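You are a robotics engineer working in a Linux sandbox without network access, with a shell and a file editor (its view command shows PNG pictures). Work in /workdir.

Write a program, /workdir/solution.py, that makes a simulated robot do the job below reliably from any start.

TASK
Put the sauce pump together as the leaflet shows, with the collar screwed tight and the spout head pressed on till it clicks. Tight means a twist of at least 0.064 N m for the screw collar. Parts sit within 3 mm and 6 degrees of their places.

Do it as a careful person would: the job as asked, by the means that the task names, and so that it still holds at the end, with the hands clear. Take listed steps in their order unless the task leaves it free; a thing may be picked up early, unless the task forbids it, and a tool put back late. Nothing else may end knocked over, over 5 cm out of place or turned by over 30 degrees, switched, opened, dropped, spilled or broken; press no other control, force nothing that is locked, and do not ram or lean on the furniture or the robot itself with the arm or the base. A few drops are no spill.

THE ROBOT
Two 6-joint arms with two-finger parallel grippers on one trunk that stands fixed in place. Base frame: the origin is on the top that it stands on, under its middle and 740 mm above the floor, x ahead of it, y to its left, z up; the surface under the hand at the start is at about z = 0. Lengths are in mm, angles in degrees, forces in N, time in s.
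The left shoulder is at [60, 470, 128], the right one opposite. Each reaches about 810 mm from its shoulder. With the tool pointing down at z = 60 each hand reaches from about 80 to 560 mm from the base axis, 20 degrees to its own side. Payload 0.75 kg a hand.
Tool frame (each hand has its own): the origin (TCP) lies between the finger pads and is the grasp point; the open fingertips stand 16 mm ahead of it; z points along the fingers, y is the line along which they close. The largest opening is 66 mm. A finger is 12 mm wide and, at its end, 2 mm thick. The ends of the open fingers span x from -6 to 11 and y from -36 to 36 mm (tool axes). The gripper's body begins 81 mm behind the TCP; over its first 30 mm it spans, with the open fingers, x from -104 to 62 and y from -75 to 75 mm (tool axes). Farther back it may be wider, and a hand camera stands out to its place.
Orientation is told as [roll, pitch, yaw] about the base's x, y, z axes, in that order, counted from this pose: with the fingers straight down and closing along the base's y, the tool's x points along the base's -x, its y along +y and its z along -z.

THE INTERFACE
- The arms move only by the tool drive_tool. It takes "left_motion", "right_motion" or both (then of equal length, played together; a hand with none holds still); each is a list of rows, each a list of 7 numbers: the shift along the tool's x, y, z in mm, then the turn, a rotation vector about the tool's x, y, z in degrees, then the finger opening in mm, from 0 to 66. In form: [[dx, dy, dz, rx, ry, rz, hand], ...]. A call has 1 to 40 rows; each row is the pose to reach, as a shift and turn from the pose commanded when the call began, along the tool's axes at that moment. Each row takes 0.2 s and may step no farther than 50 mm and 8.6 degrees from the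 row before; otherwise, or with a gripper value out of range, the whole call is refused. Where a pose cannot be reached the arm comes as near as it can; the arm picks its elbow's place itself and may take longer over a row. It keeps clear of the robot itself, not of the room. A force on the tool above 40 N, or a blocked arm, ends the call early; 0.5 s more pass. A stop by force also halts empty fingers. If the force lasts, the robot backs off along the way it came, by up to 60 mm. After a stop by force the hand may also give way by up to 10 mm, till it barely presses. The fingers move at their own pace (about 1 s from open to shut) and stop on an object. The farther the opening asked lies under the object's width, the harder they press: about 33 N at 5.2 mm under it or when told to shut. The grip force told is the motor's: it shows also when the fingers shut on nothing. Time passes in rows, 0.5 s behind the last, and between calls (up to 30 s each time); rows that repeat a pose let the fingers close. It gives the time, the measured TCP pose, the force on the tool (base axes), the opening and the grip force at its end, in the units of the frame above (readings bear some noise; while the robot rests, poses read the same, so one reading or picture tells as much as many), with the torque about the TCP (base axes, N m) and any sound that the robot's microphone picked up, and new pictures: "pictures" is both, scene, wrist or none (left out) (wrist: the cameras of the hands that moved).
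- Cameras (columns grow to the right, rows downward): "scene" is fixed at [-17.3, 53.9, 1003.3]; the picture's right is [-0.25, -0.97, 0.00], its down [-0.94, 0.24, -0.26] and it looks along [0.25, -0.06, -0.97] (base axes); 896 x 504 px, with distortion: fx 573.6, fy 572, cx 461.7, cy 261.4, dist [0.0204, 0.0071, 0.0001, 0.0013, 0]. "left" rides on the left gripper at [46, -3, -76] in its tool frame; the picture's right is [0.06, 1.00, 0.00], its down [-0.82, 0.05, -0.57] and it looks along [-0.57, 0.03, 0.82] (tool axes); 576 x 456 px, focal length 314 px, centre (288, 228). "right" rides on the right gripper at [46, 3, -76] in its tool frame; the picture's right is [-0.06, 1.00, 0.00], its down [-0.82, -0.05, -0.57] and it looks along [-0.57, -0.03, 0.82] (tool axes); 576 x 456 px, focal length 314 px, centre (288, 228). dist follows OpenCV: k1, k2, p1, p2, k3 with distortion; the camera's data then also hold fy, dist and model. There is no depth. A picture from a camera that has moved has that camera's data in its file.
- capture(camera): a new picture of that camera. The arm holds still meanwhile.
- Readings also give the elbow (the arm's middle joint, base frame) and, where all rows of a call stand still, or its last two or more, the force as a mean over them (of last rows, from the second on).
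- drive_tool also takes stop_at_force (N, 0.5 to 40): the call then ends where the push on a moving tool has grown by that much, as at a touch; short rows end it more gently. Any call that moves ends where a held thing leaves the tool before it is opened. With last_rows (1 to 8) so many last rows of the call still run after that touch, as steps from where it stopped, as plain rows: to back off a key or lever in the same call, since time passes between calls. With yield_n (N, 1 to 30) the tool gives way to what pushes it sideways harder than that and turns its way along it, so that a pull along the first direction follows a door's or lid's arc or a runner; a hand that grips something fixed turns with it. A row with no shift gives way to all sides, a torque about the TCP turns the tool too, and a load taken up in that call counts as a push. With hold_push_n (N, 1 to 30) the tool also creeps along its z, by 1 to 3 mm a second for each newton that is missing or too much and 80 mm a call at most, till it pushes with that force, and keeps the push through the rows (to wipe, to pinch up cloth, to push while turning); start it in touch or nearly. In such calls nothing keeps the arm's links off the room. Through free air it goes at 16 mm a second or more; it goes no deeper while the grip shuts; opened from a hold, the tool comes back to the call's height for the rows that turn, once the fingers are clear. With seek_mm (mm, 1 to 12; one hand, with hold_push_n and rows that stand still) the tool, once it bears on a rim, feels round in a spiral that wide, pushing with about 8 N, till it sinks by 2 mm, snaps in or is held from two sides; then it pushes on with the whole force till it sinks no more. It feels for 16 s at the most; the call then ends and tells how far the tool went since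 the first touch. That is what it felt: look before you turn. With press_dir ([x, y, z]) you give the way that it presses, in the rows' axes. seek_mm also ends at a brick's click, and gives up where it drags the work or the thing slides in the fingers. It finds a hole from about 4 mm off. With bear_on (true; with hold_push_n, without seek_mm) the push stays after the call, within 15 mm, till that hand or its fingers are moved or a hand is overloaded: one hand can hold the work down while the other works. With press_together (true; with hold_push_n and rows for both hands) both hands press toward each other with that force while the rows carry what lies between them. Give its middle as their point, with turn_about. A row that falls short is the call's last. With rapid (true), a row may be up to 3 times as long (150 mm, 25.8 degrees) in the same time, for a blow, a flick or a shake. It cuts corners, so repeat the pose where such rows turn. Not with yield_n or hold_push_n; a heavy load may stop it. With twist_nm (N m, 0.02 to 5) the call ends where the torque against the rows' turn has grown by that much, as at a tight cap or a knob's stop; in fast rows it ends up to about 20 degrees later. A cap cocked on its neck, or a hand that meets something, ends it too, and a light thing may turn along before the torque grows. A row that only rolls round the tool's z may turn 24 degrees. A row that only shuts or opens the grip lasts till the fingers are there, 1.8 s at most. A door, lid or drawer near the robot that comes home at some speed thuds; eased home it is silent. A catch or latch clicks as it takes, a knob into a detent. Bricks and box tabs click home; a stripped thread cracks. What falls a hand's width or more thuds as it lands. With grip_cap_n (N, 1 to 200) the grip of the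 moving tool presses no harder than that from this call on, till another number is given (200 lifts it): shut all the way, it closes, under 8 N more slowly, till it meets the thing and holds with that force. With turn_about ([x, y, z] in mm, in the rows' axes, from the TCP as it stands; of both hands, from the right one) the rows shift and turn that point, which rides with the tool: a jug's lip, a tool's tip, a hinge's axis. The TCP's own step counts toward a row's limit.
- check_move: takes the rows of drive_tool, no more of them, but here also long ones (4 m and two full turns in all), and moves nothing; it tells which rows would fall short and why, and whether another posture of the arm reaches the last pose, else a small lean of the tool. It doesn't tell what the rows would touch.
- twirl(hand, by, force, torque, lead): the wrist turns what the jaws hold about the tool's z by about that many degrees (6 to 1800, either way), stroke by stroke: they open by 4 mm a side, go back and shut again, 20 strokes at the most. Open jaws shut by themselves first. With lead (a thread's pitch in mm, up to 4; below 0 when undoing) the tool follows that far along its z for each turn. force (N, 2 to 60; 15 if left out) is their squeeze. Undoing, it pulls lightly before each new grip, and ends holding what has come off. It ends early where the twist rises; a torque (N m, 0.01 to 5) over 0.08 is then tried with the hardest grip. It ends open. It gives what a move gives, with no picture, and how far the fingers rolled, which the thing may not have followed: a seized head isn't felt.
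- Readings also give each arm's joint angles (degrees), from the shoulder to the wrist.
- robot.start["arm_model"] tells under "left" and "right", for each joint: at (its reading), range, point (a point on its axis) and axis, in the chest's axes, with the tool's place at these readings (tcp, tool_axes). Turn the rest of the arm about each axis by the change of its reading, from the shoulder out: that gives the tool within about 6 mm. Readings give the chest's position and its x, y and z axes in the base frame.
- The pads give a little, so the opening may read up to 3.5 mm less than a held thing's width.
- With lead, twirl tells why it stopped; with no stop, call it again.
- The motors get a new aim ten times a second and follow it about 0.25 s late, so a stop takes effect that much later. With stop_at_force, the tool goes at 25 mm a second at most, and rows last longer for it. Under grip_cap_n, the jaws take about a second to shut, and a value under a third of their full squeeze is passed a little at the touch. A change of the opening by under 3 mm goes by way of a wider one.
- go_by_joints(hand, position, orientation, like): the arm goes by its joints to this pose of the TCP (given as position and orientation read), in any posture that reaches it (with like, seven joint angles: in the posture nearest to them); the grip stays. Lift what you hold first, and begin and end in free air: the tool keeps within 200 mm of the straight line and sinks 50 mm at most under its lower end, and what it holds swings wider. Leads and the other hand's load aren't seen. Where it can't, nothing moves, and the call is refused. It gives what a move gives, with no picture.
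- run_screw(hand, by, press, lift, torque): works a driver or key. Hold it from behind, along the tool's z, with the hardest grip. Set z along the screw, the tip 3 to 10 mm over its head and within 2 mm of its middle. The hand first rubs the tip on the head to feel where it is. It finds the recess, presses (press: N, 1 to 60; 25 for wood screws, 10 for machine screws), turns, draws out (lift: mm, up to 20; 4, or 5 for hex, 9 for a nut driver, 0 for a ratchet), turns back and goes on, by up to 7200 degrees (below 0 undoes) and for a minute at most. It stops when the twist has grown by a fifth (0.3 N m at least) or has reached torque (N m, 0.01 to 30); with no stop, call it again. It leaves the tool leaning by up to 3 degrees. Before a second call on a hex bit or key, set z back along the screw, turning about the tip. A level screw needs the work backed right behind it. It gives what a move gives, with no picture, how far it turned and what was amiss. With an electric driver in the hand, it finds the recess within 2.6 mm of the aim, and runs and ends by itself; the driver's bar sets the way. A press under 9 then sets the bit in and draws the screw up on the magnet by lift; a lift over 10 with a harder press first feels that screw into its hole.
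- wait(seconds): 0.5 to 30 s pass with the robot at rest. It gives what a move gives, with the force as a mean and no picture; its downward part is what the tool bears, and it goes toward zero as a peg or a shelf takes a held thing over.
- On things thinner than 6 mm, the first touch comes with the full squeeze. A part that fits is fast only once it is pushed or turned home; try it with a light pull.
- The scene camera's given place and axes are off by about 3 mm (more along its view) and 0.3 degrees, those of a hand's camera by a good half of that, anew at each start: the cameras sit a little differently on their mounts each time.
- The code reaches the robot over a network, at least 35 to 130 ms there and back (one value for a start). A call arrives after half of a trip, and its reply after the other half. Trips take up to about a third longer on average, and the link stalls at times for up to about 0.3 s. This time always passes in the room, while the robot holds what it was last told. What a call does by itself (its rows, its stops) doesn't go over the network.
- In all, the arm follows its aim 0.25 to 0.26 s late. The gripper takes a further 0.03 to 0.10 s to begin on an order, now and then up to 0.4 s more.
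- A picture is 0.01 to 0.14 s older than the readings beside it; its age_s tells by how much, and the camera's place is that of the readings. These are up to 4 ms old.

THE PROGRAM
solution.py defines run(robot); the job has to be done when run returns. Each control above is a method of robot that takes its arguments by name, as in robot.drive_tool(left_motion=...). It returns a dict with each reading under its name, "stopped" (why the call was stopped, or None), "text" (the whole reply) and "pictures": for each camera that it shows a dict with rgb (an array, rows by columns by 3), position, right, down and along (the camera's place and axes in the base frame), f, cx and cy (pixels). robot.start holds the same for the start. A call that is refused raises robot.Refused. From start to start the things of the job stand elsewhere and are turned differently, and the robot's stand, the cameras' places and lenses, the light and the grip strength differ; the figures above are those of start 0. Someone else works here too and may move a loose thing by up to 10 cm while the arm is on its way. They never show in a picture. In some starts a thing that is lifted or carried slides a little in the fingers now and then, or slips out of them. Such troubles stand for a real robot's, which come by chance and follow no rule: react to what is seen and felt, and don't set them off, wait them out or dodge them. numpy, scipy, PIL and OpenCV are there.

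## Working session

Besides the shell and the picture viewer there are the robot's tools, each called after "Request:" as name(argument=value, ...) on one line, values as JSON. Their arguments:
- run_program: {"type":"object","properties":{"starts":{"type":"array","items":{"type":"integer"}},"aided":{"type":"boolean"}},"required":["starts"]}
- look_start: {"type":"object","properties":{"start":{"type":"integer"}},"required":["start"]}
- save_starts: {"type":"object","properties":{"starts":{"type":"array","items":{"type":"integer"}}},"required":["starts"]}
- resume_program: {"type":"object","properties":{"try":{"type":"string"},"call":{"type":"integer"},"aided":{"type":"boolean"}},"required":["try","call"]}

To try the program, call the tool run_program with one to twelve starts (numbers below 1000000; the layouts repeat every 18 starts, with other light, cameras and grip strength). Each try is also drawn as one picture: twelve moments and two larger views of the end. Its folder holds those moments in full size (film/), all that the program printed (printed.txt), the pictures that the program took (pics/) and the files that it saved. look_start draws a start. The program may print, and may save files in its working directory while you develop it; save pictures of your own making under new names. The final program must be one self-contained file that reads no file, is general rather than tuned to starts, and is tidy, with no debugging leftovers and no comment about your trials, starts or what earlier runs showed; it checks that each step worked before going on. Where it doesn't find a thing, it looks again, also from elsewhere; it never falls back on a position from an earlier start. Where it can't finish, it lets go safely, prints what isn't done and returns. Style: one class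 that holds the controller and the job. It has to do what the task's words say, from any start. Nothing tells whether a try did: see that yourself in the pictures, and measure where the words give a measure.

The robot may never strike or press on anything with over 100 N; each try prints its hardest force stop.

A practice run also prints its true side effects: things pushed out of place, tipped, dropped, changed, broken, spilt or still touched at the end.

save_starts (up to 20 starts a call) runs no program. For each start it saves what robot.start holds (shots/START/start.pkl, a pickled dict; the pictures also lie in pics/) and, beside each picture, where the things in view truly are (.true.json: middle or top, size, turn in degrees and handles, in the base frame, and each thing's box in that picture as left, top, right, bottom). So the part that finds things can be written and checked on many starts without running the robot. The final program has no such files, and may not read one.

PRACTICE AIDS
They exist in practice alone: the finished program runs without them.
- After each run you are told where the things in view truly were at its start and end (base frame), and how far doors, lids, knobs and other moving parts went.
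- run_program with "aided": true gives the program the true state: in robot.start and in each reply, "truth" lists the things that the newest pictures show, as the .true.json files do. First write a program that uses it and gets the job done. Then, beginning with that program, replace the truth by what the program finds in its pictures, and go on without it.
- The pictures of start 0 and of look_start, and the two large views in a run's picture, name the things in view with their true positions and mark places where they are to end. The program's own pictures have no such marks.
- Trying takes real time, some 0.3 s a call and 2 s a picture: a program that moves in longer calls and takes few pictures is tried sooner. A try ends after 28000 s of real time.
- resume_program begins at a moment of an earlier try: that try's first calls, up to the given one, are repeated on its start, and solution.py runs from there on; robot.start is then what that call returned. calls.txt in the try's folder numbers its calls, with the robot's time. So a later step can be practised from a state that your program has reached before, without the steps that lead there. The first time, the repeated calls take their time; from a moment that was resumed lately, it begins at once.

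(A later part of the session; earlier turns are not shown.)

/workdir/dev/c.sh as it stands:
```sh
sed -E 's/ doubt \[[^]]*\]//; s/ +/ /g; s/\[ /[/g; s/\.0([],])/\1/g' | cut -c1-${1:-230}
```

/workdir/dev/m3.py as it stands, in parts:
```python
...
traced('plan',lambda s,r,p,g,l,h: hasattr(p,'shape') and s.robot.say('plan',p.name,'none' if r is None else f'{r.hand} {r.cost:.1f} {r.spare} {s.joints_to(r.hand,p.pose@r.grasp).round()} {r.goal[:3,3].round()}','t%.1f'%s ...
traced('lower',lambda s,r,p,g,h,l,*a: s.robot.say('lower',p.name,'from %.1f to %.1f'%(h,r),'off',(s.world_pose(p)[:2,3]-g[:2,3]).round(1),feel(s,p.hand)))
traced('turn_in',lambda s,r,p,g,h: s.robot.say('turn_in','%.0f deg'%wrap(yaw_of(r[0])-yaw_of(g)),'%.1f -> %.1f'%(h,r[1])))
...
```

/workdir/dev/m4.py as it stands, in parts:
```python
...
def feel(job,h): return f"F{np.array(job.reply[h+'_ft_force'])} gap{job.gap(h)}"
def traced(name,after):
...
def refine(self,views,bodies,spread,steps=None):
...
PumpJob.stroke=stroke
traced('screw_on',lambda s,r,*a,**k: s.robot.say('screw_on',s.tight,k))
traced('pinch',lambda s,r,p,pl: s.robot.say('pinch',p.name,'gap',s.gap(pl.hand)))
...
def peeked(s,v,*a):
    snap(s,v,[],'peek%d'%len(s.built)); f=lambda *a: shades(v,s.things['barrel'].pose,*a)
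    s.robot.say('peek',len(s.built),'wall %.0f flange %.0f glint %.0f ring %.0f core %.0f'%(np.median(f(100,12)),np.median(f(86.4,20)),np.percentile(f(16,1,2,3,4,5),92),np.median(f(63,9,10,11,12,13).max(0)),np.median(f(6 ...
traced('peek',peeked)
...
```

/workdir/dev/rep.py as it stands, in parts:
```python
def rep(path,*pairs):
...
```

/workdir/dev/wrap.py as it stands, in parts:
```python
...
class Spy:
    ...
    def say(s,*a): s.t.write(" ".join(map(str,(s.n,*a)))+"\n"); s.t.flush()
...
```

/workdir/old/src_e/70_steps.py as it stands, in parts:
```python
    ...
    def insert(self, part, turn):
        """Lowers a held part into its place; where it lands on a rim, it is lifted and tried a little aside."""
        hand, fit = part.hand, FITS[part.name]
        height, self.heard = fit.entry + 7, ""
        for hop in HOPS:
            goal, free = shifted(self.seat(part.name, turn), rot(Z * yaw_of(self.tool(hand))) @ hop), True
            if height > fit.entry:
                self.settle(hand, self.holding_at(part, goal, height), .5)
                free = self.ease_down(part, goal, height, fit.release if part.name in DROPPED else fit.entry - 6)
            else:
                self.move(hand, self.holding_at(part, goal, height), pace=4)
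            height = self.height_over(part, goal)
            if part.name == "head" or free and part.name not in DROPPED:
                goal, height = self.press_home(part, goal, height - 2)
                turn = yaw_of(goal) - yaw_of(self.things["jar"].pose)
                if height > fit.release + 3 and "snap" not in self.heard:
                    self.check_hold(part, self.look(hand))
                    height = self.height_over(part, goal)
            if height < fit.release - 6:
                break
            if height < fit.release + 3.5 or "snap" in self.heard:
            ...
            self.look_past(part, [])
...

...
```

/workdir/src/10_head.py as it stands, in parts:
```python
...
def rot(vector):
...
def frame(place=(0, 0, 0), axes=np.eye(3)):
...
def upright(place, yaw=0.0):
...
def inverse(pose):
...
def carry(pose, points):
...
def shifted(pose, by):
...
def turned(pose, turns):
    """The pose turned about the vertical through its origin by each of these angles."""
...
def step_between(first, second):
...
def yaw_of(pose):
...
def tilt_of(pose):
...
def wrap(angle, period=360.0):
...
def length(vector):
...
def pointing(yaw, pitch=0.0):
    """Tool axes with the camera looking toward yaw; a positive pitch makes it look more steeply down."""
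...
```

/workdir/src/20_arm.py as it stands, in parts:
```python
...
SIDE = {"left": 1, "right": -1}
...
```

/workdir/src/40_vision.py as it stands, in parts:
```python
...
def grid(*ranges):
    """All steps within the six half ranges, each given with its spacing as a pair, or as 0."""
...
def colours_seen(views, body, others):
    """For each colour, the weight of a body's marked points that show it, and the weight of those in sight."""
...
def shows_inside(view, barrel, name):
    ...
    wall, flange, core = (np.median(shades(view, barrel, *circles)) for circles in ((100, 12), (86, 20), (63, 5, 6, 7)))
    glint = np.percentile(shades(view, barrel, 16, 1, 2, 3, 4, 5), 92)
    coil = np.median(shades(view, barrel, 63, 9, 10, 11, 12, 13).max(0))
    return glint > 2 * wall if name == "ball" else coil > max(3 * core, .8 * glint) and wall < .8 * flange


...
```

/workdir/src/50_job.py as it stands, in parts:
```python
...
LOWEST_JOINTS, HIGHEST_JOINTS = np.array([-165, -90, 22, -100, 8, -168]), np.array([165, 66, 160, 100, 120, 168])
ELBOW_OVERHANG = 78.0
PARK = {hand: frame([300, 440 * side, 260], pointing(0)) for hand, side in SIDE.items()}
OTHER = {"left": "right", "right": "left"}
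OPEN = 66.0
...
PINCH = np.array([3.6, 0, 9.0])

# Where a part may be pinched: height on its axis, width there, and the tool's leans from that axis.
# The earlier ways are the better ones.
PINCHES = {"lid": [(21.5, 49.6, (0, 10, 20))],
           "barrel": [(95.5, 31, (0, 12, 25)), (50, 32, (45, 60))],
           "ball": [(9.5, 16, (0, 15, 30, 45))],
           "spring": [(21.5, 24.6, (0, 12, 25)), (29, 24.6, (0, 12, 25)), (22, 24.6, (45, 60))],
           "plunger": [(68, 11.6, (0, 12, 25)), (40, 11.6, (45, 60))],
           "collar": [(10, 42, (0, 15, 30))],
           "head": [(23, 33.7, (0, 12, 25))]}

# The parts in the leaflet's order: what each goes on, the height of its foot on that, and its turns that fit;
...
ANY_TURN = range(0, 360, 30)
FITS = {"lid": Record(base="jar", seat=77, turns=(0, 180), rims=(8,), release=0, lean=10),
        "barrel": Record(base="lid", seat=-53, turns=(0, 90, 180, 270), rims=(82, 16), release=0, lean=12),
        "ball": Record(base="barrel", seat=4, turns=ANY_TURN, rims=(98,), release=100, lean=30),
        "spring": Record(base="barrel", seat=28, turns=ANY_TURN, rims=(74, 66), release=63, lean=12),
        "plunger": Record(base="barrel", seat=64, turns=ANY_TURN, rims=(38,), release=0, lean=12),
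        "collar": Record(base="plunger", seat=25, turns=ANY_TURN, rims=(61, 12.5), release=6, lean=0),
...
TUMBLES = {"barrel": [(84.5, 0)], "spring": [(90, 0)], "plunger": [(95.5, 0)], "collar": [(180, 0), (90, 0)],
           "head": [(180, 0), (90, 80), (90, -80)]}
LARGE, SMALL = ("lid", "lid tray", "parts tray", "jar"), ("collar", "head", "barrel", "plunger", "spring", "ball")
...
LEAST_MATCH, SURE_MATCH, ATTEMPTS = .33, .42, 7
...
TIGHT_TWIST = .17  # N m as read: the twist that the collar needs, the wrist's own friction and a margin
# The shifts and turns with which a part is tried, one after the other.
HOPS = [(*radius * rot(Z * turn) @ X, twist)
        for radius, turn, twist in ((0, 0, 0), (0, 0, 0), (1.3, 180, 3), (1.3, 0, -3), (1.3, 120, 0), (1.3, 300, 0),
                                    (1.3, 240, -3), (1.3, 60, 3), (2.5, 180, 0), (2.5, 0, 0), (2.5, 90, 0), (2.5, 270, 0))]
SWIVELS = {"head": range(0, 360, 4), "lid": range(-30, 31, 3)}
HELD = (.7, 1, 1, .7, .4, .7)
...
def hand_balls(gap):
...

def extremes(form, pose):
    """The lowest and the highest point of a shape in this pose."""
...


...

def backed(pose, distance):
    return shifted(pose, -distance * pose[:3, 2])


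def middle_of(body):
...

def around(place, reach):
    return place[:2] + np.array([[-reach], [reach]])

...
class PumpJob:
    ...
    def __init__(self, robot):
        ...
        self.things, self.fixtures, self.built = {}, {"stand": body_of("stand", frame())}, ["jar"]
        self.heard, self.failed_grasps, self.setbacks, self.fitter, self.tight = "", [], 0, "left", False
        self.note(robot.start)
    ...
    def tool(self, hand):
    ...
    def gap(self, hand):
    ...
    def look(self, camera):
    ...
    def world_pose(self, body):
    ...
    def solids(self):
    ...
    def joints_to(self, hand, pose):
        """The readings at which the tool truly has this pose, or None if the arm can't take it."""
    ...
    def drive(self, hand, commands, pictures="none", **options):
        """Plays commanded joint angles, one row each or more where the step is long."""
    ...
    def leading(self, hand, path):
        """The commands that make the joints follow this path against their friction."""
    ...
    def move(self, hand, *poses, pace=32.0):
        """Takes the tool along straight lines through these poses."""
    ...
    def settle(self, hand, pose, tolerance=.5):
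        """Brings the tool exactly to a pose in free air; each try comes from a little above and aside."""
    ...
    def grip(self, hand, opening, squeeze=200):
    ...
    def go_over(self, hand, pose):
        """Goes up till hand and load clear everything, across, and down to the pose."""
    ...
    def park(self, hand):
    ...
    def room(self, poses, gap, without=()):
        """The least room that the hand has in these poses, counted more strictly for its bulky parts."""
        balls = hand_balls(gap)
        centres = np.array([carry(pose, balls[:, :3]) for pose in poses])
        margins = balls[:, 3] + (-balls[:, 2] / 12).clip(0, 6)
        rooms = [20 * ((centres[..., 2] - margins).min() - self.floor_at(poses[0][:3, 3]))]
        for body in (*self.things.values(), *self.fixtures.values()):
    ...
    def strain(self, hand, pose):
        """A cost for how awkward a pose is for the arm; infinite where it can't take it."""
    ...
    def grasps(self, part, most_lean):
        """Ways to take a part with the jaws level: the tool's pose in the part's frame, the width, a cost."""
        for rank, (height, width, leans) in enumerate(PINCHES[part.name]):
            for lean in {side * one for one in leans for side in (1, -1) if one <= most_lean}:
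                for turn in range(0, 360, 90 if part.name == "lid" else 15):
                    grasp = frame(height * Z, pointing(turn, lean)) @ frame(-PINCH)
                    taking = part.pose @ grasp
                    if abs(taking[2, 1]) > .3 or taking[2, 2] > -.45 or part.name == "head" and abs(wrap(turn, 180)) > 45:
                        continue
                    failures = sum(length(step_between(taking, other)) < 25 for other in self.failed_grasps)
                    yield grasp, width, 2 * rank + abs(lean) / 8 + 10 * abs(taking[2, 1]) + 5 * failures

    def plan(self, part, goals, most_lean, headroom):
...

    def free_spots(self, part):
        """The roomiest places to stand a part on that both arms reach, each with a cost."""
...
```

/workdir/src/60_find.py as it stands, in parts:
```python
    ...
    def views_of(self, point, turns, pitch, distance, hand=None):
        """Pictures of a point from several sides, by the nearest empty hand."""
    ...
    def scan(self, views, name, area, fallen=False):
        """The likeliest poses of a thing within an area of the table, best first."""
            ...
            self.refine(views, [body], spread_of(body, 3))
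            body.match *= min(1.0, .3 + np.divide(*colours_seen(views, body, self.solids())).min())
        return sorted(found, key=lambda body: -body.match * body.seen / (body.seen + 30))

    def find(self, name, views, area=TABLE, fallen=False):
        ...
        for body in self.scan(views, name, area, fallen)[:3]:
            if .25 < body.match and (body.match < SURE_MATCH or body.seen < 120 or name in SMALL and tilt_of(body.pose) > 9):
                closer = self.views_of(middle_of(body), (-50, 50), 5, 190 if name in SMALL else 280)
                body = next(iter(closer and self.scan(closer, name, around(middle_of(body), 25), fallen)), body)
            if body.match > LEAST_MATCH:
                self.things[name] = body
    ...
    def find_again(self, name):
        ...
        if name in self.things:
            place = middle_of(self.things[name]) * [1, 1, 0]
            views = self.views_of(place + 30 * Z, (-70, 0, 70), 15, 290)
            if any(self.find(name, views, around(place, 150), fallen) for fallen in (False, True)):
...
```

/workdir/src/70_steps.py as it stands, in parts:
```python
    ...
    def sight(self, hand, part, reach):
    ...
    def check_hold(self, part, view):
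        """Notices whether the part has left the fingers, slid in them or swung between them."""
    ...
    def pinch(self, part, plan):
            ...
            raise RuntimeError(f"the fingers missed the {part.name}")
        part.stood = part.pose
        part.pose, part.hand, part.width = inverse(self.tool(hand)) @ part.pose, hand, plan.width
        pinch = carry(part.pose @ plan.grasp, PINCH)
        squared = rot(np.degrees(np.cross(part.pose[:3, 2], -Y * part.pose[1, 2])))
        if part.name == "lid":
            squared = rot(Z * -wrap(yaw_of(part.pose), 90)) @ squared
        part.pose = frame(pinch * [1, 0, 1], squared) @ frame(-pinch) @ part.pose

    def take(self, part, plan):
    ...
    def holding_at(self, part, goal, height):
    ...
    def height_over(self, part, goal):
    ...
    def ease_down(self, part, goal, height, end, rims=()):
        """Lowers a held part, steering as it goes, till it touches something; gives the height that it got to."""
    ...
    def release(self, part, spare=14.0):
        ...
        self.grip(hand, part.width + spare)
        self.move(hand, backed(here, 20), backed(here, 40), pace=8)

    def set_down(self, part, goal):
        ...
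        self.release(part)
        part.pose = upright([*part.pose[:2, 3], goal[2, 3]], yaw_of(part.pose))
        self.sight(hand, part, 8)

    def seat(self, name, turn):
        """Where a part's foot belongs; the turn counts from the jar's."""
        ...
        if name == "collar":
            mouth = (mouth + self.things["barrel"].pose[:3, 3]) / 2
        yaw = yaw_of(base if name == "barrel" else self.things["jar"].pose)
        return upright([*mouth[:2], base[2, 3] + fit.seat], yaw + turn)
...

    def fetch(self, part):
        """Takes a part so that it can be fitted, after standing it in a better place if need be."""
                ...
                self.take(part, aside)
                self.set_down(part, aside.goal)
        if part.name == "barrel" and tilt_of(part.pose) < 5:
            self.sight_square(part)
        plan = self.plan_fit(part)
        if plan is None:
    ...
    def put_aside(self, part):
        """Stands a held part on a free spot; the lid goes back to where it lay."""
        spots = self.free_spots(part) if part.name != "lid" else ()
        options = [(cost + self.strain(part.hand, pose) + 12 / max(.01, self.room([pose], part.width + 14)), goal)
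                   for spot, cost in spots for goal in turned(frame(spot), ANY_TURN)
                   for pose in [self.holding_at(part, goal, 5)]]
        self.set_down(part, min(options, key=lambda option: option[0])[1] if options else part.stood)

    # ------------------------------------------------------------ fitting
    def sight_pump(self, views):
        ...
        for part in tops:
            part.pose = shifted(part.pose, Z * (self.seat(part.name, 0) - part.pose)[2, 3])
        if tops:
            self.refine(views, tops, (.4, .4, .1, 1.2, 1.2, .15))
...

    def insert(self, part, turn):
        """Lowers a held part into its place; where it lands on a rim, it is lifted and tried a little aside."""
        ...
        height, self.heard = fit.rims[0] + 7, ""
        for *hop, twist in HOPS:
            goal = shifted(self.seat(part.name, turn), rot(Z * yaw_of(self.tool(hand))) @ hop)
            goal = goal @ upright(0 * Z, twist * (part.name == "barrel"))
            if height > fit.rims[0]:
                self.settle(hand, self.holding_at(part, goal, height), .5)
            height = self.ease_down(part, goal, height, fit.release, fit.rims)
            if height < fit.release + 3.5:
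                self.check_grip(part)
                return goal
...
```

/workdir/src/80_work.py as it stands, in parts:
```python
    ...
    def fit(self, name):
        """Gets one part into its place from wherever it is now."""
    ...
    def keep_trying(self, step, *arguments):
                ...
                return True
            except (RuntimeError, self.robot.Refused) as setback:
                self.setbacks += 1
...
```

View /workdir/view/a.png

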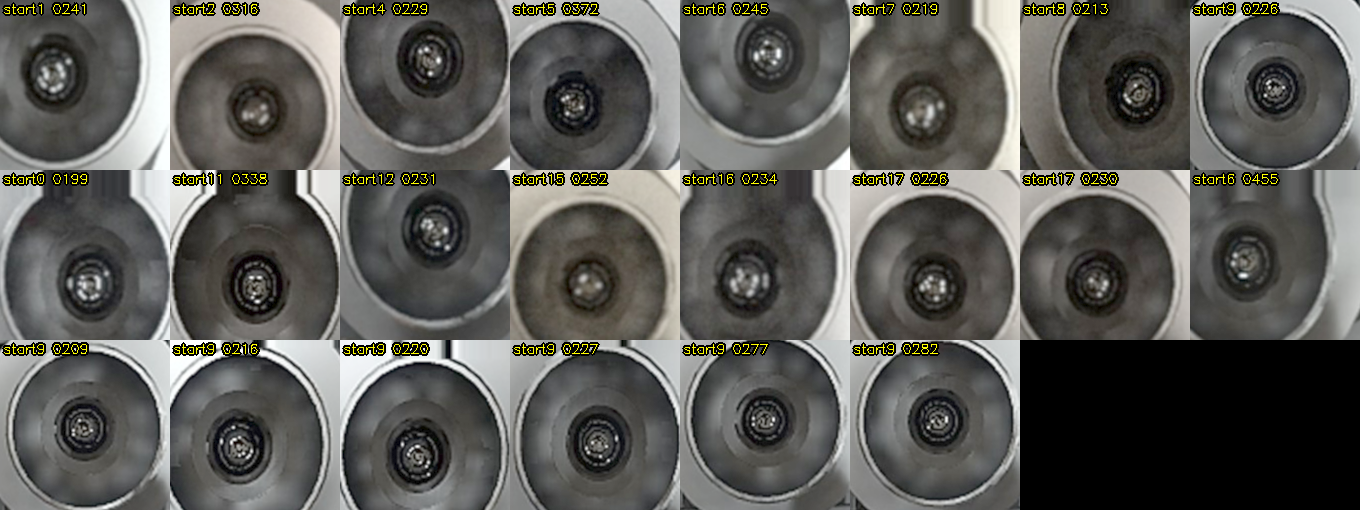

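```bash
cd /workdir; awk '$1>=490 && $1<=535' runs/027_start6/dev.txt | grep -v "sight_pump lid" | bash dev/c.sh 170 | head -20; echo; awk '$1>=560 && $1<=600' runs/027_start16/dev.txt | grep -v "sight_pump" | bash dev/c.sh 170 | head -14; echo;  awk '$1>=570 && $1<=640' runs/027_start9/dev.txt | grep -v "sight_pump" | bash dev/c.sh 170 | head -20
```

```text
501 ease spring HOME h61.0 off [-0. 0.4] [0.5 0.1] last [0.7 0.3] Fz 2 2 2 2 2 4 2 3 4 2 3 3 3 3 3 2 3
509 sight_pump barrel by [-0.2 -0.1 0. -0.2 -0.4 0. ] m0.60 s61 at [366.7 139. 24.3] yaw95 tilt0.4 barrel:[367, 140, 75] z[24, 126] yaw-173.0 tilt0
509 peek 4 wall 33 flange 36 glint 52 ring 73 core 12
513 find_in_mouth spring by [-4.9 -4. -0.1 0.7 -2.4 0.3] m0.26 s176 at [370.4 144.5 114.1] yaw-147 tilt29.6 spring:[367, 139, 70] z[52, 88] yaw58.0 tilt0
513 PRINT Setback: the spring didn't sit in its place.
519 sight_pump barrel by [-0.1 -0.2 0. 0.2 -0.1 0. ] m0.70 s66 at [367. 139. 24.5] yaw95 tilt0.1 barrel:[367, 140, 75] z[24, 126] yaw-173.0 tilt0
519 peek 4 wall 51 flange 113 glint 54 ring 70 core 16
523 sight_pump barrel by [-0.1 -0. 0. 0.1 -0.2 0. ] m0.68 s64 at [366.9 138.9 24.4] yaw95 tilt0.1 barrel:[367, 140, 75] z[24, 126] yaw-173.0 tilt0
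523 peek 4 wall 48 flange 108 glint 58 ring 71 core 15
523 DONE spring:[367, 139, 70] z[52, 88] yaw58.0 tilt0 
523 CHECKPOINT spring
523 plan plunger left 0.7 22 [66. 7. 111. -2. 60. 67.] [367. 139. 88.] t0.2
523 plan plunger left 0.7 22 [66. 7. 111. -2. 60. 67.] [367. 139. 88.] t0.2
525 measure plunger by [-0. 0. -0. -0.1 -0. 1.6] m0.62 s99 at [210.9 144.9 1.6] yaw0 tilt0.1 plunger:[211, 146, 43] z[0, 86] yaw-89.0 tilt0
527 measure plunger by [-0. 0.1 -0. -0.1 0.1 1.6] m0.66 s107 at [210.8 145. 1.6] yaw0 tilt0.1 plunger:[211, 146, 43] z[0, 86] yaw-89.0 tilt0
530 measure plunger by [-0. 0. -0. 0.1 -0.1 1.3] m0.64 s114 at [210.9 144.9 1.3] yaw0 tilt0.1 plunger:[211, 146, 43] z[0, 86] yaw-89.0 tilt0
531 pinch plunger gap 10.5
533 check_hold plunger by [-0.6 0.1 0. 0.4 0.6 -0.1] m0.63 s77 at [213.2 144.3 32.5] yaw-0 tilt0.0 in [4.5 0.6 77. ] plunger:[213, 145, 74] z[31, 117] yaw-89.0 tilt0

561 check_hold collar by [-0.2 0.9 0. 0.4 -0.2 -0.2] m0.36 s73 at [285.6 122. 135.9] yaw-31 tilt0.9 in [3.9 0.2 18.3] collar:[282, 123, 144] z[135, 153] yaw-15.0 tilt1
561 check_hold collar by [-0.2 0.9 0. 0.4 -0.2 -0.2] m0.36 s73 at [285.6 122. 135.9] yaw-31 tilt0.9 in [3.9 0.2 18.3] collar:[282, 123, 144] z[135, 153] yaw-15.0 tilt1
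561 check_hold collar by [-0.2 -0.6 0. 0.2 -0.2 -0.3] m0.37 s72 at [285.5 122.1 135.9] yaw-31 tilt1.4 in [4. 0.2 18.3] collar:[282, 123, 144] z[135, 153] yaw-15.0 tilt1
561 PRINT Setback: the collar didn't go into its place.
567 check_hold collar by [0.3 -0.1 -0. -0.1 -0. -0.1] m0.54 s89 at [139.9 -0.2 14.9] yaw-0 tilt0.5 in [3.8 0.2 18.2] collar:[137, 1, 22] z[13, 31] yaw15.0 tilt2
567 check_hold collar by [0.3 -0.1 -0. -0.1 -0. -0.1] m0.54 s89 at [139.9 -0.2 14.9] yaw-0 tilt0.5 in [3.8 0.2 18.2] collar:[137, 1, 22] z[13, 31] yaw15.0 tilt2
574 ease collar SET h1.3 off [-0.3 -0.3] [0.7 0.9] last [-1. 1.3] Fz 0 2 3 2 3 5 9
578 measure collar by [0. 0. -0. -0.4 0.1 1.1] m0.62 s111 at [139.9 -1.6 0.1] yaw-0 tilt0.0 collar:[137, -1, 9] z[0, 17] yaw15.0 tilt0
578 plan collar left 0.6 22 [80. 33. 84. -0. 64. 52.] [283. 120. 119.] t0.2
578 plan collar left 0.6 22 [80. 33. 84. -0. 64. 52.] [283. 120. 119.] t0.2
580 measure collar by [0. -0. -0. -21.6 23.7 0.1] m0.08 s64 at [118.3 22.2 -0.9] yaw-0 tilt0.0 collar:[93, 39, 9] z[0, 17] yaw15.0 tilt0
580 PRINT Setback: the collar wasn't where it had been.
589 scan collar 3 t0 [96 39 7] y-0 t0 m0.61 s325 | collar:[93, 39, 9] z[0, 17] yaw15.0 tilt0
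589 plan collar left 2.5 22 [85. 25. 98. -0. 58. 72.] [283. 120. 119.] t0.2

587 ease head HOME h3.6 off [-0.4 -0.4] [0.3 0.7] last [-0.7 -0.3] Fz 2 5 3 5 3 4 4 4 1 3 6 6 6 5 9 6 9
588 >> drive_tool heard: snap
588 press_home snap [-0.6 -1.2 2.8] F[-3.1 -4.9 2.1] gap32.3
595 is_seated head by [-0.5 0.6 1.4 -0.2 -0.2 -1.1] m0.62 s287 at [318.2 19.8 160.9] yaw37 tilt0.7 head:[340, 35, 177] z[159, 194] yaw128.0 tilt1
595 PRINT Setback: the head didn't sit in its place.
601 is_seated head by [-0.4 0.6 1.4 0. -0.3 -1. ] m0.62 s286 at [318.1 19.8 161.1] yaw37 tilt0.7 head:[340, 35, 177] z[159, 194] yaw128.0 tilt1
601 plan head left 2.3 22 [55. 28. 57. 11. 88. -41.] [318. 20. 165.] t0.2
604 measure head by [-0. -0. 0.8 -0.8 0.4 -0.1] m0.57 s132 at [317.3 20.2 161. ] yaw38 tilt0.0 head:[340, 35, 177] z[159, 194] yaw128.0 tilt1
607 measure head by [-0. 0. 0.1 0.2 0. -0.4] m0.55 s137 at [317.5 20.2 160.6] yaw38 tilt0.0 head:[340, 35, 177] z[159, 194] yaw128.0 tilt1
612 measure head by [-0. 0. 0.2 -0.1 0.4 0.2] m0.45 s136 at [317.4 20.6 160.8] yaw38 tilt0.0 head:[340, 35, 177] z[159, 194] yaw128.0 tilt1
613 pinch head gap 32.7
614 press_home snap [-1.2 -0.3 1.5] F[3.8 -6.5 1.1] gap32.7
617 press_again snap
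621 is_seated head by [-0.9 -0.5 -1.2 0. -0.6 -0.5] m0.60 s284 at [317.8 19.6 160.6] yaw47 tilt1.0 head:[337, 38, 177] z[160, 194] yaw137.0 tilt1
621 DONE head:[337, 38, 177] z[160, 194] yaw137.0 tilt1 snap
621 CHECKPOINT head
622 PRINT The pump is put together.
```

```bash
cd /workdir; grep -E "^[0-9]+ (scan|PRINT|plan|pinch)" runs/027_start11/dev.txt | awk '$1>60' | bash dev/c.sh 190 | head -60; cat dev/full3.py | cut -c1-220
```

```text
85 plan barrel right 4.2 22 [35. 2. 113. 8. 57. -44.] [194. 61. 24.] t0.6
90 plan barrel right 4.1 22 [39. 0. 115. -0. 54. -3.] [194. 61. 24.] t0.3
103 pinch barrel gap 30.7
106 PRINT Setback: stopped in row 13 (right hand): the held thing left the tool; the commanded pose is now the measured one.
116 scan barrel 3 t0 [444 -304 52] y0 t0 m0.24 s212 | [392 -311 51] y0 t0 m0.22 s314 | barrel:[397, -344, 20] z[-15, 55] yaw15.0 tilt85
116 scan barrel 3 t5 [421 -98 13] y-94 t90 m0.36 s282 | [159 -77 15] y-180 t88 m0.34 s227 | barrel:[397, -344, 20] z[-15, 55] yaw15.0 tilt85
122 scan barrel 2 t0 [431 -77 25] y-90 t84 m0.42 s265 | [431 -95 25] y-90 t85 m0.37 s247 | barrel:[397, -344, 20] z[-15, 55] yaw15.0 tilt85
122 plan barrel none t0.0
122 plan barrel none t0.1
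122 plan barrel none t0.0
122 PRINT Setback: no way was found to take the barrel.
130 scan barrel 3 t0 [591 26 49] y0 t0 m0.20 s147 | [343 -228 52] y-0 t0 m0.14 s107 | barrel:[397, -344, 20] z[-15, 55] yaw15.0 tilt85
130 scan barrel 3 t4 [426 -210 23] y30 t84 m0.22 s331 | [294 -226 23] y-1 t86 m0.23 s200 | barrel:[397, -344, 20] z[-15, 55] yaw15.0 tilt85
170 scan barrel 19 t7 [392 -323 49] y0 t0 m0.27 s460 | [340 459 52] y-0 t0 m0.29 s178 | barrel:[397, -344, 20] z[-15, 55] yaw15.0 tilt85
174 scan barrel 2 t0 [405 -315 52] y0 t0 m0.15 s289 | barrel:[397, -344, 20] z[-15, 55] yaw15.0 tilt85
179 scan barrel 2 t0 [332 444 53] y-0 t0 m0.12 s273 | barrel:[397, -344, 20] z[-15, 55] yaw15.0 tilt85
179 scan barrel 19 t88 [399 -351 20] y-70 t85 m0.54 s502 | [419 -359 22] y-70 t84 m0.33 s480 | barrel:[397, -344, 20] z[-15, 55] yaw15.0 tilt85
184 scan barrel 2 t1 [399 -351 19] y-70 t85 m0.54 s301 | [420 -361 22] y-90 t84 m0.29 s294 | barrel:[397, -344, 20] z[-15, 55] yaw15.0 tilt85
184 plan barrel none t0.0
184 plan barrel right 13.5 22 [-12. 31. 105. 49. 86. -142.] [330. 0. 0.] t0.1
195 pinch barrel gap 31.3
220 plan barrel left 0.6 22 [60. 41. 52. -1. 88. 45.] [194. 61. 24.] t0.4
234 pinch barrel gap 31.5
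302 plan ball right 2.4 22 [57. 10. 122. 1. 35. -6.] [194. 60. 128.] t1.2
302 plan ball right 2.4 22 [57. 10. 122. 1. 35. -6.] [194. 60. 128.] t1.2
311 pinch ball gap 14.3
338 plan spring right 3.1 22 [73. -19. 153. 15. 46. -88.] [194. 59. 115.] t2.0
338 plan spring right 3.1 22 [73. -19. 153. 15. 46. -88.] [194. 59. 115.] t2.0
357 pinch spring gap 22.9
395 plan plunger left 2.3 22 [76. 49. 42. -1. 90. -15.] [194. 59. 88.] t0.9
395 plan plunger left 2.3 22 [76. 49. 42. -1. 90. -15.] [194. 59. 88.] t0.9
407 pinch plunger gap 10.5
455 plan collar none t0.4
455 plan collar right 4.9 22 [70. 6. 126. -1. 49. -19.] [330. 0. 0.] t0.9
465 pinch collar gap 39.7
483 plan collar left 0.8 22 [60. 45. 61. -1. 75. 29.] [194. 60. 119.] t0.2
496 pinch collar gap 39.7
612 plan head right 8.7 22 [31. 1. 131. 9. 58. -138.] [195. 60. 165.] t0.4
612 plan head right 5.2 22 [38. -4. 136. -1. 49. -50.] [330. 0. 0.] t0.5
625 pinch head gap 32.1
628 PRINT Setback: stopped in row 14 (right hand): the held thing left the tool; the commanded pose is now the measured one.
638 scan head 3 t1 [313 -192 22] y74 t180 m0.15 s270 | head:[310, -165, 17] z[-9, 42] yaw134.0 tilt78
638 scan head 3 t10 [320 -198 21] y77 t89 m0.28 s230 | [313 -193 22] y75 t180 m0.16 s270 | head:[310, -165, 17] z[-9, 42] yaw134.0 tilt78
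642 scan head 2 t2 [312 -198 14] y75 t0 m0.41 s225 | [324 -200 23] y81 t87 m0.19 s239 | head:[310, -165, 17] z[-9, 42] yaw134.0 tilt78
642 plan head right 8.0 22 [54. 17. 108. -14. 62. 121.] [195. 60. 165.] t0.2
642 plan head right 5.6 22 [48. 15. 110. -1. 57. 4.] [330. 0. 0.] t0.3
642 plan head right 8.0 22 [54. 17. 108. -14. 62. 121.] [195. 60. 165.] t0.2
644 PRINT Setback: the head wasn't where it had been.
652 scan head 3 t2 [311 -198 11] y73 t0 m0.38 s345 | [462 -192 14] y-120 t0 m0.14 s398 | head:[310, -165, 17] z[-9, 42] yaw134.0 tilt78
656 scan head 2 t1 [312 -200 24] y75 t180 m0.18 s292 | head:[310, -165, 17] z[-9, 42] yaw134.0 tilt78
656 scan head 3 t16 [311 -198 11] y73 t0 m0.38 s345 | [316 -148 18] y-87 t89 m0.14 s386 | head:[310, -165, 17] z[-9, 42] yaw134.0 tilt78
660 scan head 2 t3 [304 -197 20] y73 t79 m0.44 s280 | [312 -199 24] y75 t180 m0.18 s292 | head:[310, -165, 17] z[-9, 42] yaw134.0 tilt78
660 plan head none t0.0
660 plan head none t0.0
660 plan head none t0.0
660 PRINT Setback: no way was found to take the head.
668 scan head 3 t2 [311 -199 11] y74 t0 m0.38 s345 | [461 -192 15] y146 t0 m0.12 s385 | head:[310, -165, 17] z[-9, 42] yaw134.0 tilt78
672 scan head 2 t1 [312 -200 24] y76 t180 m0.18 s293 | head:[310, -165, 17] z[-9, 42] yaw134.0 tilt78
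672 scan head 3 t14 [304 -196 19] y73 t79 m0.49 s382 | [312 -196 23] y74 t180 m0.17 s425 | head:[310, -165, 17] z[-9, 42] yaw134.0 tilt78
676 scan head 2 t1 [305 -197 20] y73 t79 m0.44 s283 | head:[310, -165, 17] z[-9, 42] yaw134.0 tilt78
ATTEMPTS=5
@safe
def run(job): job.work()
```

```bash
cd /workdir; cp -r src old/src_f; cat > /tmp/e1.py <<'E'
exec(open('/workdir/dev/rep.py').read())
rep('src/40_vision.py',
'''16, 1, 2, 3, 4, 5), 92)''','''16, 1, 2, 3, 4, 5), 96)''',
'''    return glint > 2 * wall if name == "ball" else coil > max(3 * core, .8 * glint) and wall < .8 * flange''',
'''    if name == "ball":
        return glint > 1.6 * wall
    return coil > max(3 * core, .7 * glint) and wall < .8 * max(flange, coil)''')
rep('src/50_job.py',
'ELBOW_OVERHANG = 78.0','ELBOW_OVERHANG = 50.0',
'''# Where a part may be pinched: height on its axis, width there, and the tool's leans from that axis.
# The earlier ways are the better ones.
PINCHES = {"lid": [(21.5, 49.6, (0, 10, 20))],
           "barrel": [(95.5, 31, (0, 12, 25)), (50, 32, (45, 60))],
           "ball": [(9.5, 16, (0, 15, 30, 45))],
           "spring": [(21.5, 24.6, (0, 12, 25)), (29, 24.6, (0, 12, 25)), (22, 24.6, (45, 60))],
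           "plunger": [(68, 11.6, (0, 12, 25)), (40, 11.6, (45, 60))],
           "collar": [(10, 42, (0, 15, 30))],
           "head": [(23, 33.7, (0, 12, 25))]}
''','''# Where a part may be pinched: height on its axis, width there, the tool's leans from that axis and its turns about it.
# The earlier ways are the better ones.
ROUND = range(0, 360, 15)
PINCHES = {"lid": [(21.5, 49.6, (0, 10, 20), (0, 90, 180, 270))],
           "barrel": [(95.5, 31, (0, 12, 25), ROUND), (50, 32, (45, 60), ROUND)],
           "ball": [(9.5, 16, (0, 15, 30, 45), ROUND)],
           "spring": [(21.5, 24.6, (0, 12, 25), ROUND), (29, 24.6, (0, 12, 25), ROUND), (22, 24.6, (45, 60), ROUND)],
           "plunger": [(68, 11.6, (0, 12, 25), ROUND), (40, 11.6, (45, 60), ROUND)],
           "collar": [(10, 42, (0, 15, 30), ROUND), (12, 42, (45,), ROUND), (7, 42, (150, 165, 180), ROUND)],
           "head": [(23, 33.7, (0, 12, 25), [turn for turn in ROUND if abs(wrap(turn, 180)) <= 45]),
                    (8, 25.3, (120, 135, 150, 165, 180), ROUND)]}
''',
'(90, 80), (90, -80)]}','(78, 80), (78, -80)]}',
'''# The shifts and turns with which a part is tried, one after the other.
HOPS = [(*radius * rot(Z * turn) @ X, twist)
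        for radius, turn, twist in ((0, 0, 0), (0, 0, 0), (1.3, 180, 3), (1.3, 0, -3), (1.3, 120, 0), (1.3, 300, 0),
                                    (1.3, 240, -3), (1.3, 60, 3), (2.5, 180, 0), (2.5, 0, 0), (2.5, 90, 0), (2.5, 270, 0))]
''','''# The shifts with which a part is tried, one after the other, and the turns that ease it past its last rim.
HOPS = [radius * rot(Z * turn) @ X for radius, turns in ((0, (0, 0)), (1.3, (180, 0, 120, 300, 240, 60)),
                                                         (2.5, (180, 0, 90, 270))) for turn in turns]
WIGGLES = {"barrel": (2.5, 5, 7.5, 10, 5, 0, -2.5, -5, -7.5, -10, -5, 0), "collar": (20, -20, 20, -20, 0)}
''',
'''def backed(pose, distance):''','''def pinches(name, most_lean):
    """Ways to hold a part: the tool's pose in the part's frame, the width, and a cost."""
    for rank, (height, width, leans, turns) in enumerate(PINCHES[name]):
        for lean in sorted({side * one for one in leans for side in (1, -1) if one <= most_lean}):
            for turn in turns:
                yield frame(height * Z, pointing(turn, lean)) @ frame(-PINCH), width, 2 * rank + abs(lean) / 8


def room_between(first, first_gap, second, second_gap):
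    """The least room between two hands in these poses, counted more strictly for their bulky parts."""
    centres, margins = zip(*(hand_room(pose, gap) for pose, gap in ((first, first_gap), (second, second_gap))))
    return (length(centres[0][:, None] - centres[1]) - margins[0][:, None] - margins[1]).min()


def backed(pose, distance):''',
'''        for rank, (height, width, leans) in enumerate(PINCHES[part.name]):
            for lean in {side * one for one in leans for side in (1, -1) if one <= most_lean}:
                for turn in range(0, 360, 90 if part.name == "lid" else 15):
                    grasp = frame(height * Z, pointing(turn, lean)) @ frame(-PINCH)
                    taking = part.pose @ grasp
                    if abs(taking[2, 1]) > .3 or taking[2, 2] > -.45 or part.name == "head" and abs(wrap(turn, 180)) > 45:
                        continue
                    failures = sum(length(step_between(taking, other)) < 25 for other in self.failed_grasps)
                    yield grasp, width, 2 * rank + abs(lean) / 8 + 10 * abs(taking[2, 1]) + 5 * failures
''','''        for grasp, width, cost in pinches(part.name, most_lean):
            taking = part.pose @ grasp
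            if abs(taking[2, 1]) < .3 and taking[2, 2] < -.45:
                failures = sum(length(step_between(taking, other)) < 25 for other in self.failed_grasps)
                yield grasp, width, cost + 10 * abs(taking[2, 1]) + 5 * failures
''',
'''def extremes(form, pose):''','''def hand_room(pose, gap):
    """The middles of the hand's balls and the room that each needs; the bulky parts get more."""
    balls = hand_balls(gap)
    return carry(pose, balls[:, :3]), balls[:, 3] + (-balls[:, 2] / 12).clip(0, 6)


def extremes(form, pose):''',
'''        """The least room that the hand has in these poses, counted more strictly for its bulky parts."""
        balls = hand_balls(gap)
        centres = np.array([carry(pose, balls[:, :3]) for pose in poses])
        margins = balls[:, 3] + (-balls[:, 2] / 12).clip(0, 6)
''','''        """The least room that the hand has in these poses."""
        centres, margins = map(np.array, zip(*(hand_room(pose, gap) for pose in poses)))
''',
'''    """The least room between two hands in these poses, counted more strictly for their bulky parts."""
    centres, margins = zip(*(hand_room(pose, gap) for pose, gap in ((first, first_gap), (second, second_gap))))
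''','''    """The least room between two hands in these poses."""
    centres, margins = zip(hand_room(first, first_gap), hand_room(second, second_gap))
''',
'''    def free_spots(self, part):''','''    def plan_meeting(self, part):
        """Where a held part is best shown to the other hand, and the grasp with which that takes it; or None."""
        giver, taker, best, options = part.hand, OTHER[part.hand], Record(cost=100.0, grasp=None), []
        for x, z, turn, tilt, roll in np.mgrid[220:381:80, 180:361:60, -60:21:20, 45:91:15, 0:360:20].reshape(5, -1).T:
            meeting = frame([x, 0, z], rot(Z * SIDE[taker] * (90 - turn)) @ rot(Y * tilt) @ rot(Z * roll))
            giving = meeting @ inverse(part.pose)
            options.append((z / 80 + self.strain(giver, giving) + self.strain(giver, backed(giving, 50)), meeting))
        grasps = list(pinches(part.name, 30))
        for cost, meeting in sorted(options, key=lambda option: option[0])[:600]:
            giving = meeting @ inverse(part.pose)
            cost += 100 / max(.01, self.room([giving], OPEN))
            for grasp, width, extra in grasps if cost < best.cost else ():
                way = [meeting @ grasp, backed(meeting @ grasp, 60)]
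                total = cost + extra / 4 + self.strain(taker, way[0])
                if total < best.cost:
                    apart = room_between(giving, part.width + 14, way[0], width + 20)
                    total += self.strain(taker, way[1]) + 12 / max(.01, apart) + 100 / max(.01, self.room(way, OPEN))
                    if total < best.cost:
                        best = Record(cost=total, meeting=meeting, grasp=grasp, width=width)
        return best if best.grasp is not None else None

    def free_spots(self, part):''',
'''self.heard, self.failed_grasps, self.setbacks, self.fitter, self.tight = "", [], 0, "left", False''',
'''self.failed_grasps, self.vain_places = [], []
        self.heard, self.setbacks, self.fitter, self.tight = "", 0, "left", False''')
rep('src/60_find.py',
'''            body.match *= min(1.0, .3 + np.divide(*colours_seen(views, body, self.solids())).min())
''','''            body.match *= min(1.0, .3 + np.divide(*colours_seen(views, body, self.solids())).min())
            body.match *= .8 if any(length(middle_of(body) - place) < 25 for place in self.vain_places) else 1
''',
'''            if .25 < body.match and (body.match < SURE_MATCH or body.seen < 120 or name in SMALL and tilt_of(body.pose) > 9):
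                closer = self.views_of(middle_of(body), (-50, 50), 5, 190 if name in SMALL else 280)
                body = next(iter(closer and self.scan(closer, name, around(middle_of(body), 25), fallen)), body)
''','''            doubtful = body.match < SURE_MATCH or body.seen < 120 or name in SMALL and tilt_of(body.pose) > 9
            if doubtful and body.match > .25:
                closer = self.views_of(middle_of(body), (-50, 50), 5, 190 if name in SMALL else 280)
                body = next(iter(closer and self.scan(closer, name, around(middle_of(body), 31), True)), body)
''',
'''            place = middle_of(self.things[name]) * [1, 1, 0]
''','''            self.vain_places.append(middle_of(self.things[name]))
            place = self.vain_places[-1] * [1, 1, 0]
''')
rep('src/70_steps.py',
'''        self.move(hand, backed(here, 20), backed(here, 40), pace=8)
''','''        self.draw_back(hand, here)

    def draw_back(self, hand, pose):
        poses = [backed(pose, back) for back in (10, 20, 30, 40)]
        self.move(hand, *(one for one in poses if self.joints_to(hand, one) is not None), pace=8)
''',
'''        part.pose = upright([*part.pose[:2, 3], goal[2, 3]], yaw_of(part.pose))
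        self.sight(hand, part, 8)
''','''        part.pose = frame([*part.pose[:2, 3], goal[2, 3]], goal[:3, :3])
        self.sight(hand, part, 8)
''',
'''            mouth = (mouth + self.things["barrel"].pose[:3, 3]) / 2
''','''            mouth = .3 * mouth + .7 * top_of(self.things["barrel"])
''',
'''                self.set_down(part, aside.goal)
''','''                self.set_down(part, aside.goal)
            elif plan is None and tilt_of(part.pose) > 45:
                self.turn_over(part)
''',
'''    def fetch(self, part):''','''    def hand_over(self, part, plan):
        """Shows a held part to the other hand, which looks at it and takes it."""
        giver, taker, views = part.hand, OTHER[part.hand], []
        self.go_over(giver, plan.meeting @ inverse(part.pose))
        self.check_hold(part, self.look(giver))
        self.opening[taker] = min(OPEN, plan.width + 20)
        self.go_over(taker, backed(self.world_pose(part) @ plan.grasp, 70))
        for back, reach in ((70, 12), (30, 3)):
            self.settle(taker, backed(self.world_pose(part) @ plan.grasp, back), 1.5)
            views.append(self.look(taker))
            self.refine(views, [part], (3, 3, 3, 5, 5, 5), grid(0, 0, 0, *[(reach, 1.5)] * 3))
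        if part.match > .27:
            self.settle(taker, backed(self.world_pose(part) @ plan.grasp, 22), .8)
            self.move(taker, self.world_pose(part) @ plan.grasp, pace=8)
            self.grip(taker, 0)
        taken = abs(self.gap(taker) + 1 - plan.width) < 4
        if taken:
            self.take_hold(part, taker, plan)
        free = OTHER[part.hand]
        self.grip(free, self.gap(free) + 14)
        self.draw_back(free, self.tool(free))
        self.park(free)
        if not taken:
            raise RuntimeError(f"the {part.name} wasn't handed over")

    def turn_over(self, part):
        """Stands up a part that can only be taken by its foot, by way of the other hand."""
        plan = self.plan(part, [(part.pose, 0)], 180, 0)
        if plan:
            self.take(part, plan)
            meeting = self.plan_meeting(part)
            if meeting is None:
                self.failed_grasps.append(part.stood @ plan.grasp)
                raise RuntimeError(f"no way was found to hand the {part.name} over")
            self.hand_over(part, meeting)
            self.put_aside(part)

    def fetch(self, part):''',
'''        part.stood = part.pose
        part.pose, part.hand, part.width = inverse(self.tool(hand)) @ part.pose, hand, plan.width
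''','''        part.stood = part.pose
        self.take_hold(part, hand, plan)

    def take_hold(self, part, hand, plan):
        """Counts a part as held; the closing jaws have centred and squared it."""
        part.pose, part.hand, part.width = inverse(self.tool(hand)) @ self.world_pose(part), hand, plan.width
''',
'''        """Stands a held part on a free spot; the lid goes back to where it lay."""
        spots = self.free_spots(part) if part.name != "lid" else ()
        options = [(cost + self.strain(part.hand, pose) + 12 / max(.01, self.room([pose], part.width + 14)), goal)
                   for spot, cost in spots for goal in turned(frame(spot), ANY_TURN)
                   for pose in [self.holding_at(part, goal, 5)]]
        self.set_down(part, min(options, key=lambda option: option[0])[1] if options else part.stood)
''','''        """Stands a held part on a free spot; the lid, and a part that can't be stood up, go back to where they lay."""
        spots = self.free_spots(part) if part.name != "lid" else ()
        options = [(cost + self.strain(part.hand, pose) + 12 / max(.01, self.room([pose], part.width + 14)), goal)
                   for spot, cost in spots for goal in turned(frame(spot), ANY_TURN)
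                   for pose in [self.holding_at(part, goal, 5)]]
        self.set_down(part, min(options + [(200, part.stood)], key=lambda option: option[0])[1])
''',
'''            part.pose = shifted(part.pose, Z * (self.seat(part.name, 0) - part.pose)[2, 3])
''','''            part.pose = upright([*top_of(part)[:2], self.seat(part.name, 0)[2, 3]], yaw_of(part.pose))
''',
'''        for *hop, twist in HOPS:
            goal = shifted(self.seat(part.name, turn), rot(Z * yaw_of(self.tool(hand))) @ hop)
            goal = goal @ upright(0 * Z, twist * (part.name == "barrel"))
''','''        for hop in HOPS:
            goal = shifted(self.seat(part.name, turn), rot(Z * yaw_of(self.tool(hand))) @ hop)
''',
'''            if height < fit.release + 3.5:
''','''            if part.name in WIGGLES and abs(height - fit.rims[-1]) < 3.5:
                height = self.wiggle(part, goal, height)
            if height < fit.release + 3.5:
''',
'''    def insert(self, part, turn):''','''    def wiggle(self, part, goal, height):
        """Turns a part to and fro on the rim that it has landed on, and eases it on down if it then sinks in."""
        hand = part.hand
        joints = self.reach(hand, self.holding_at(part, goal, height - 4))
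        lead = self.leading(hand, [joints])[0] - joints
        for pose in turned(goal, WIGGLES[part.name]):
            self.goal[hand] = self.reach(hand, self.holding_at(part, pose, height - 4))
            self.drive(hand, [self.goal[hand] + lead] * 2)
            if self.height_over(part, goal) < height - 2:
                return self.ease_down(part, pose, height - 4, FITS[part.name].release)
        return height

    def insert(self, part, turn):''')
rep('src/50_job.py','''def around(place, reach):''','''def top_of(body):
    return carry(body.pose, Z * extremes(body.shape, frame())[1])


def around(place, reach):''')
rep('src/80_work.py','except (RuntimeError, self.robot.Refused) as setback','except (RuntimeError, ValueError, self.robot.Refused) as setback')
rep('dev/m4.py','''16,1,2,3,4,5),92)''','''16,1,2,3,4,5),96)''',
'''traced('screw_on\'''','''traced('wiggle',lambda s,r,p,g,h: s.robot.say('wiggle',p.name,'from %.1f to %.1f'%(h,r),'turn %.1f'%wrap(yaw_of(s.world_pose(p))-yaw_of(g)),feel(s,p.hand)))
traced('plan_meeting',lambda s,r,p: s.robot.say('meeting',r and (r.cost,r.meeting[:3,3],s.joints_to(p.hand,r.meeting@inverse(p.pose)).round(),s.joints_to(OTHER[p.hand],r.meeting@r.grasp).round()),'t%.1f'%s.dt))
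traced('screw_on\'''')
E
python /tmp/e1.py && dev/build.sh dev/m4.py dev/res.py; ls dev; sed -n 1,12p dev/rp2.py | cut -c1-200
```

```text
a1.py
a2.py
base.py
bias.py
bias2.py
build.sh
c.sh
calls.py
d1.py
d2.py
data.py
e1.py
e2.py
e3.py
e4.py
fing.py
fit0.pkl
fit0.py
fr.py
fr2.py
full.py
full2.py
full3.py
geo.py
h1.py
h2.py
h3.py
hold.py
kin.py
lib.py
m1.py
m2.py
m3.py
m4.py
mont.py
names.py
ov.py
peeks.py
pics.py
pk.py
pk2.py
rep.py
replay.py
res.py
rp2.py
s.sh
shapes.py
sp.py
t1.py
t2.py
t3.py
t4.py
t5.py
tm.py
tr.py
wrap.py
x1.py
x10.py
x2.py
x3.py
x4.py
x5.py
x6.py
x7.py
x8.py
x9.py
# rp2.py RUN checkpoint hookfile [solution]: replays a run from a checkpoint on, with hooks
import sys,pickle,os,cv2,numpy as np
RUN,ck,hook=sys.argv[1:4]; D=f'/workdir/runs/{RUN}'; f=open(D+'/log.pkl','rb'); os.makedirs('/tmp/rp/'+RUN,exist_ok=True)
src=open(sys.argv[4] if len(sys.argv)>4 else D+'/solution.py').read(); hook=open(hook).read(); os.chdir('/tmp/rp/'+RUN)
N=[int(l.split()[0]) for l in open(D+'/dev.txt') if l.split()[1:3]==['CHECKPOINT',ck]][-1]
class End(BaseException): pass
def nxt(dec=True):
    try: e=pickle.load(f)
    except EOFError: raise End
    for p in e['pictures'].values():
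        png=p.pop('png'); p['rgb']=cv2.imdecode(np.frombuffer(png,np.uint8),1)[:,:,::-1].copy()
    return e
```

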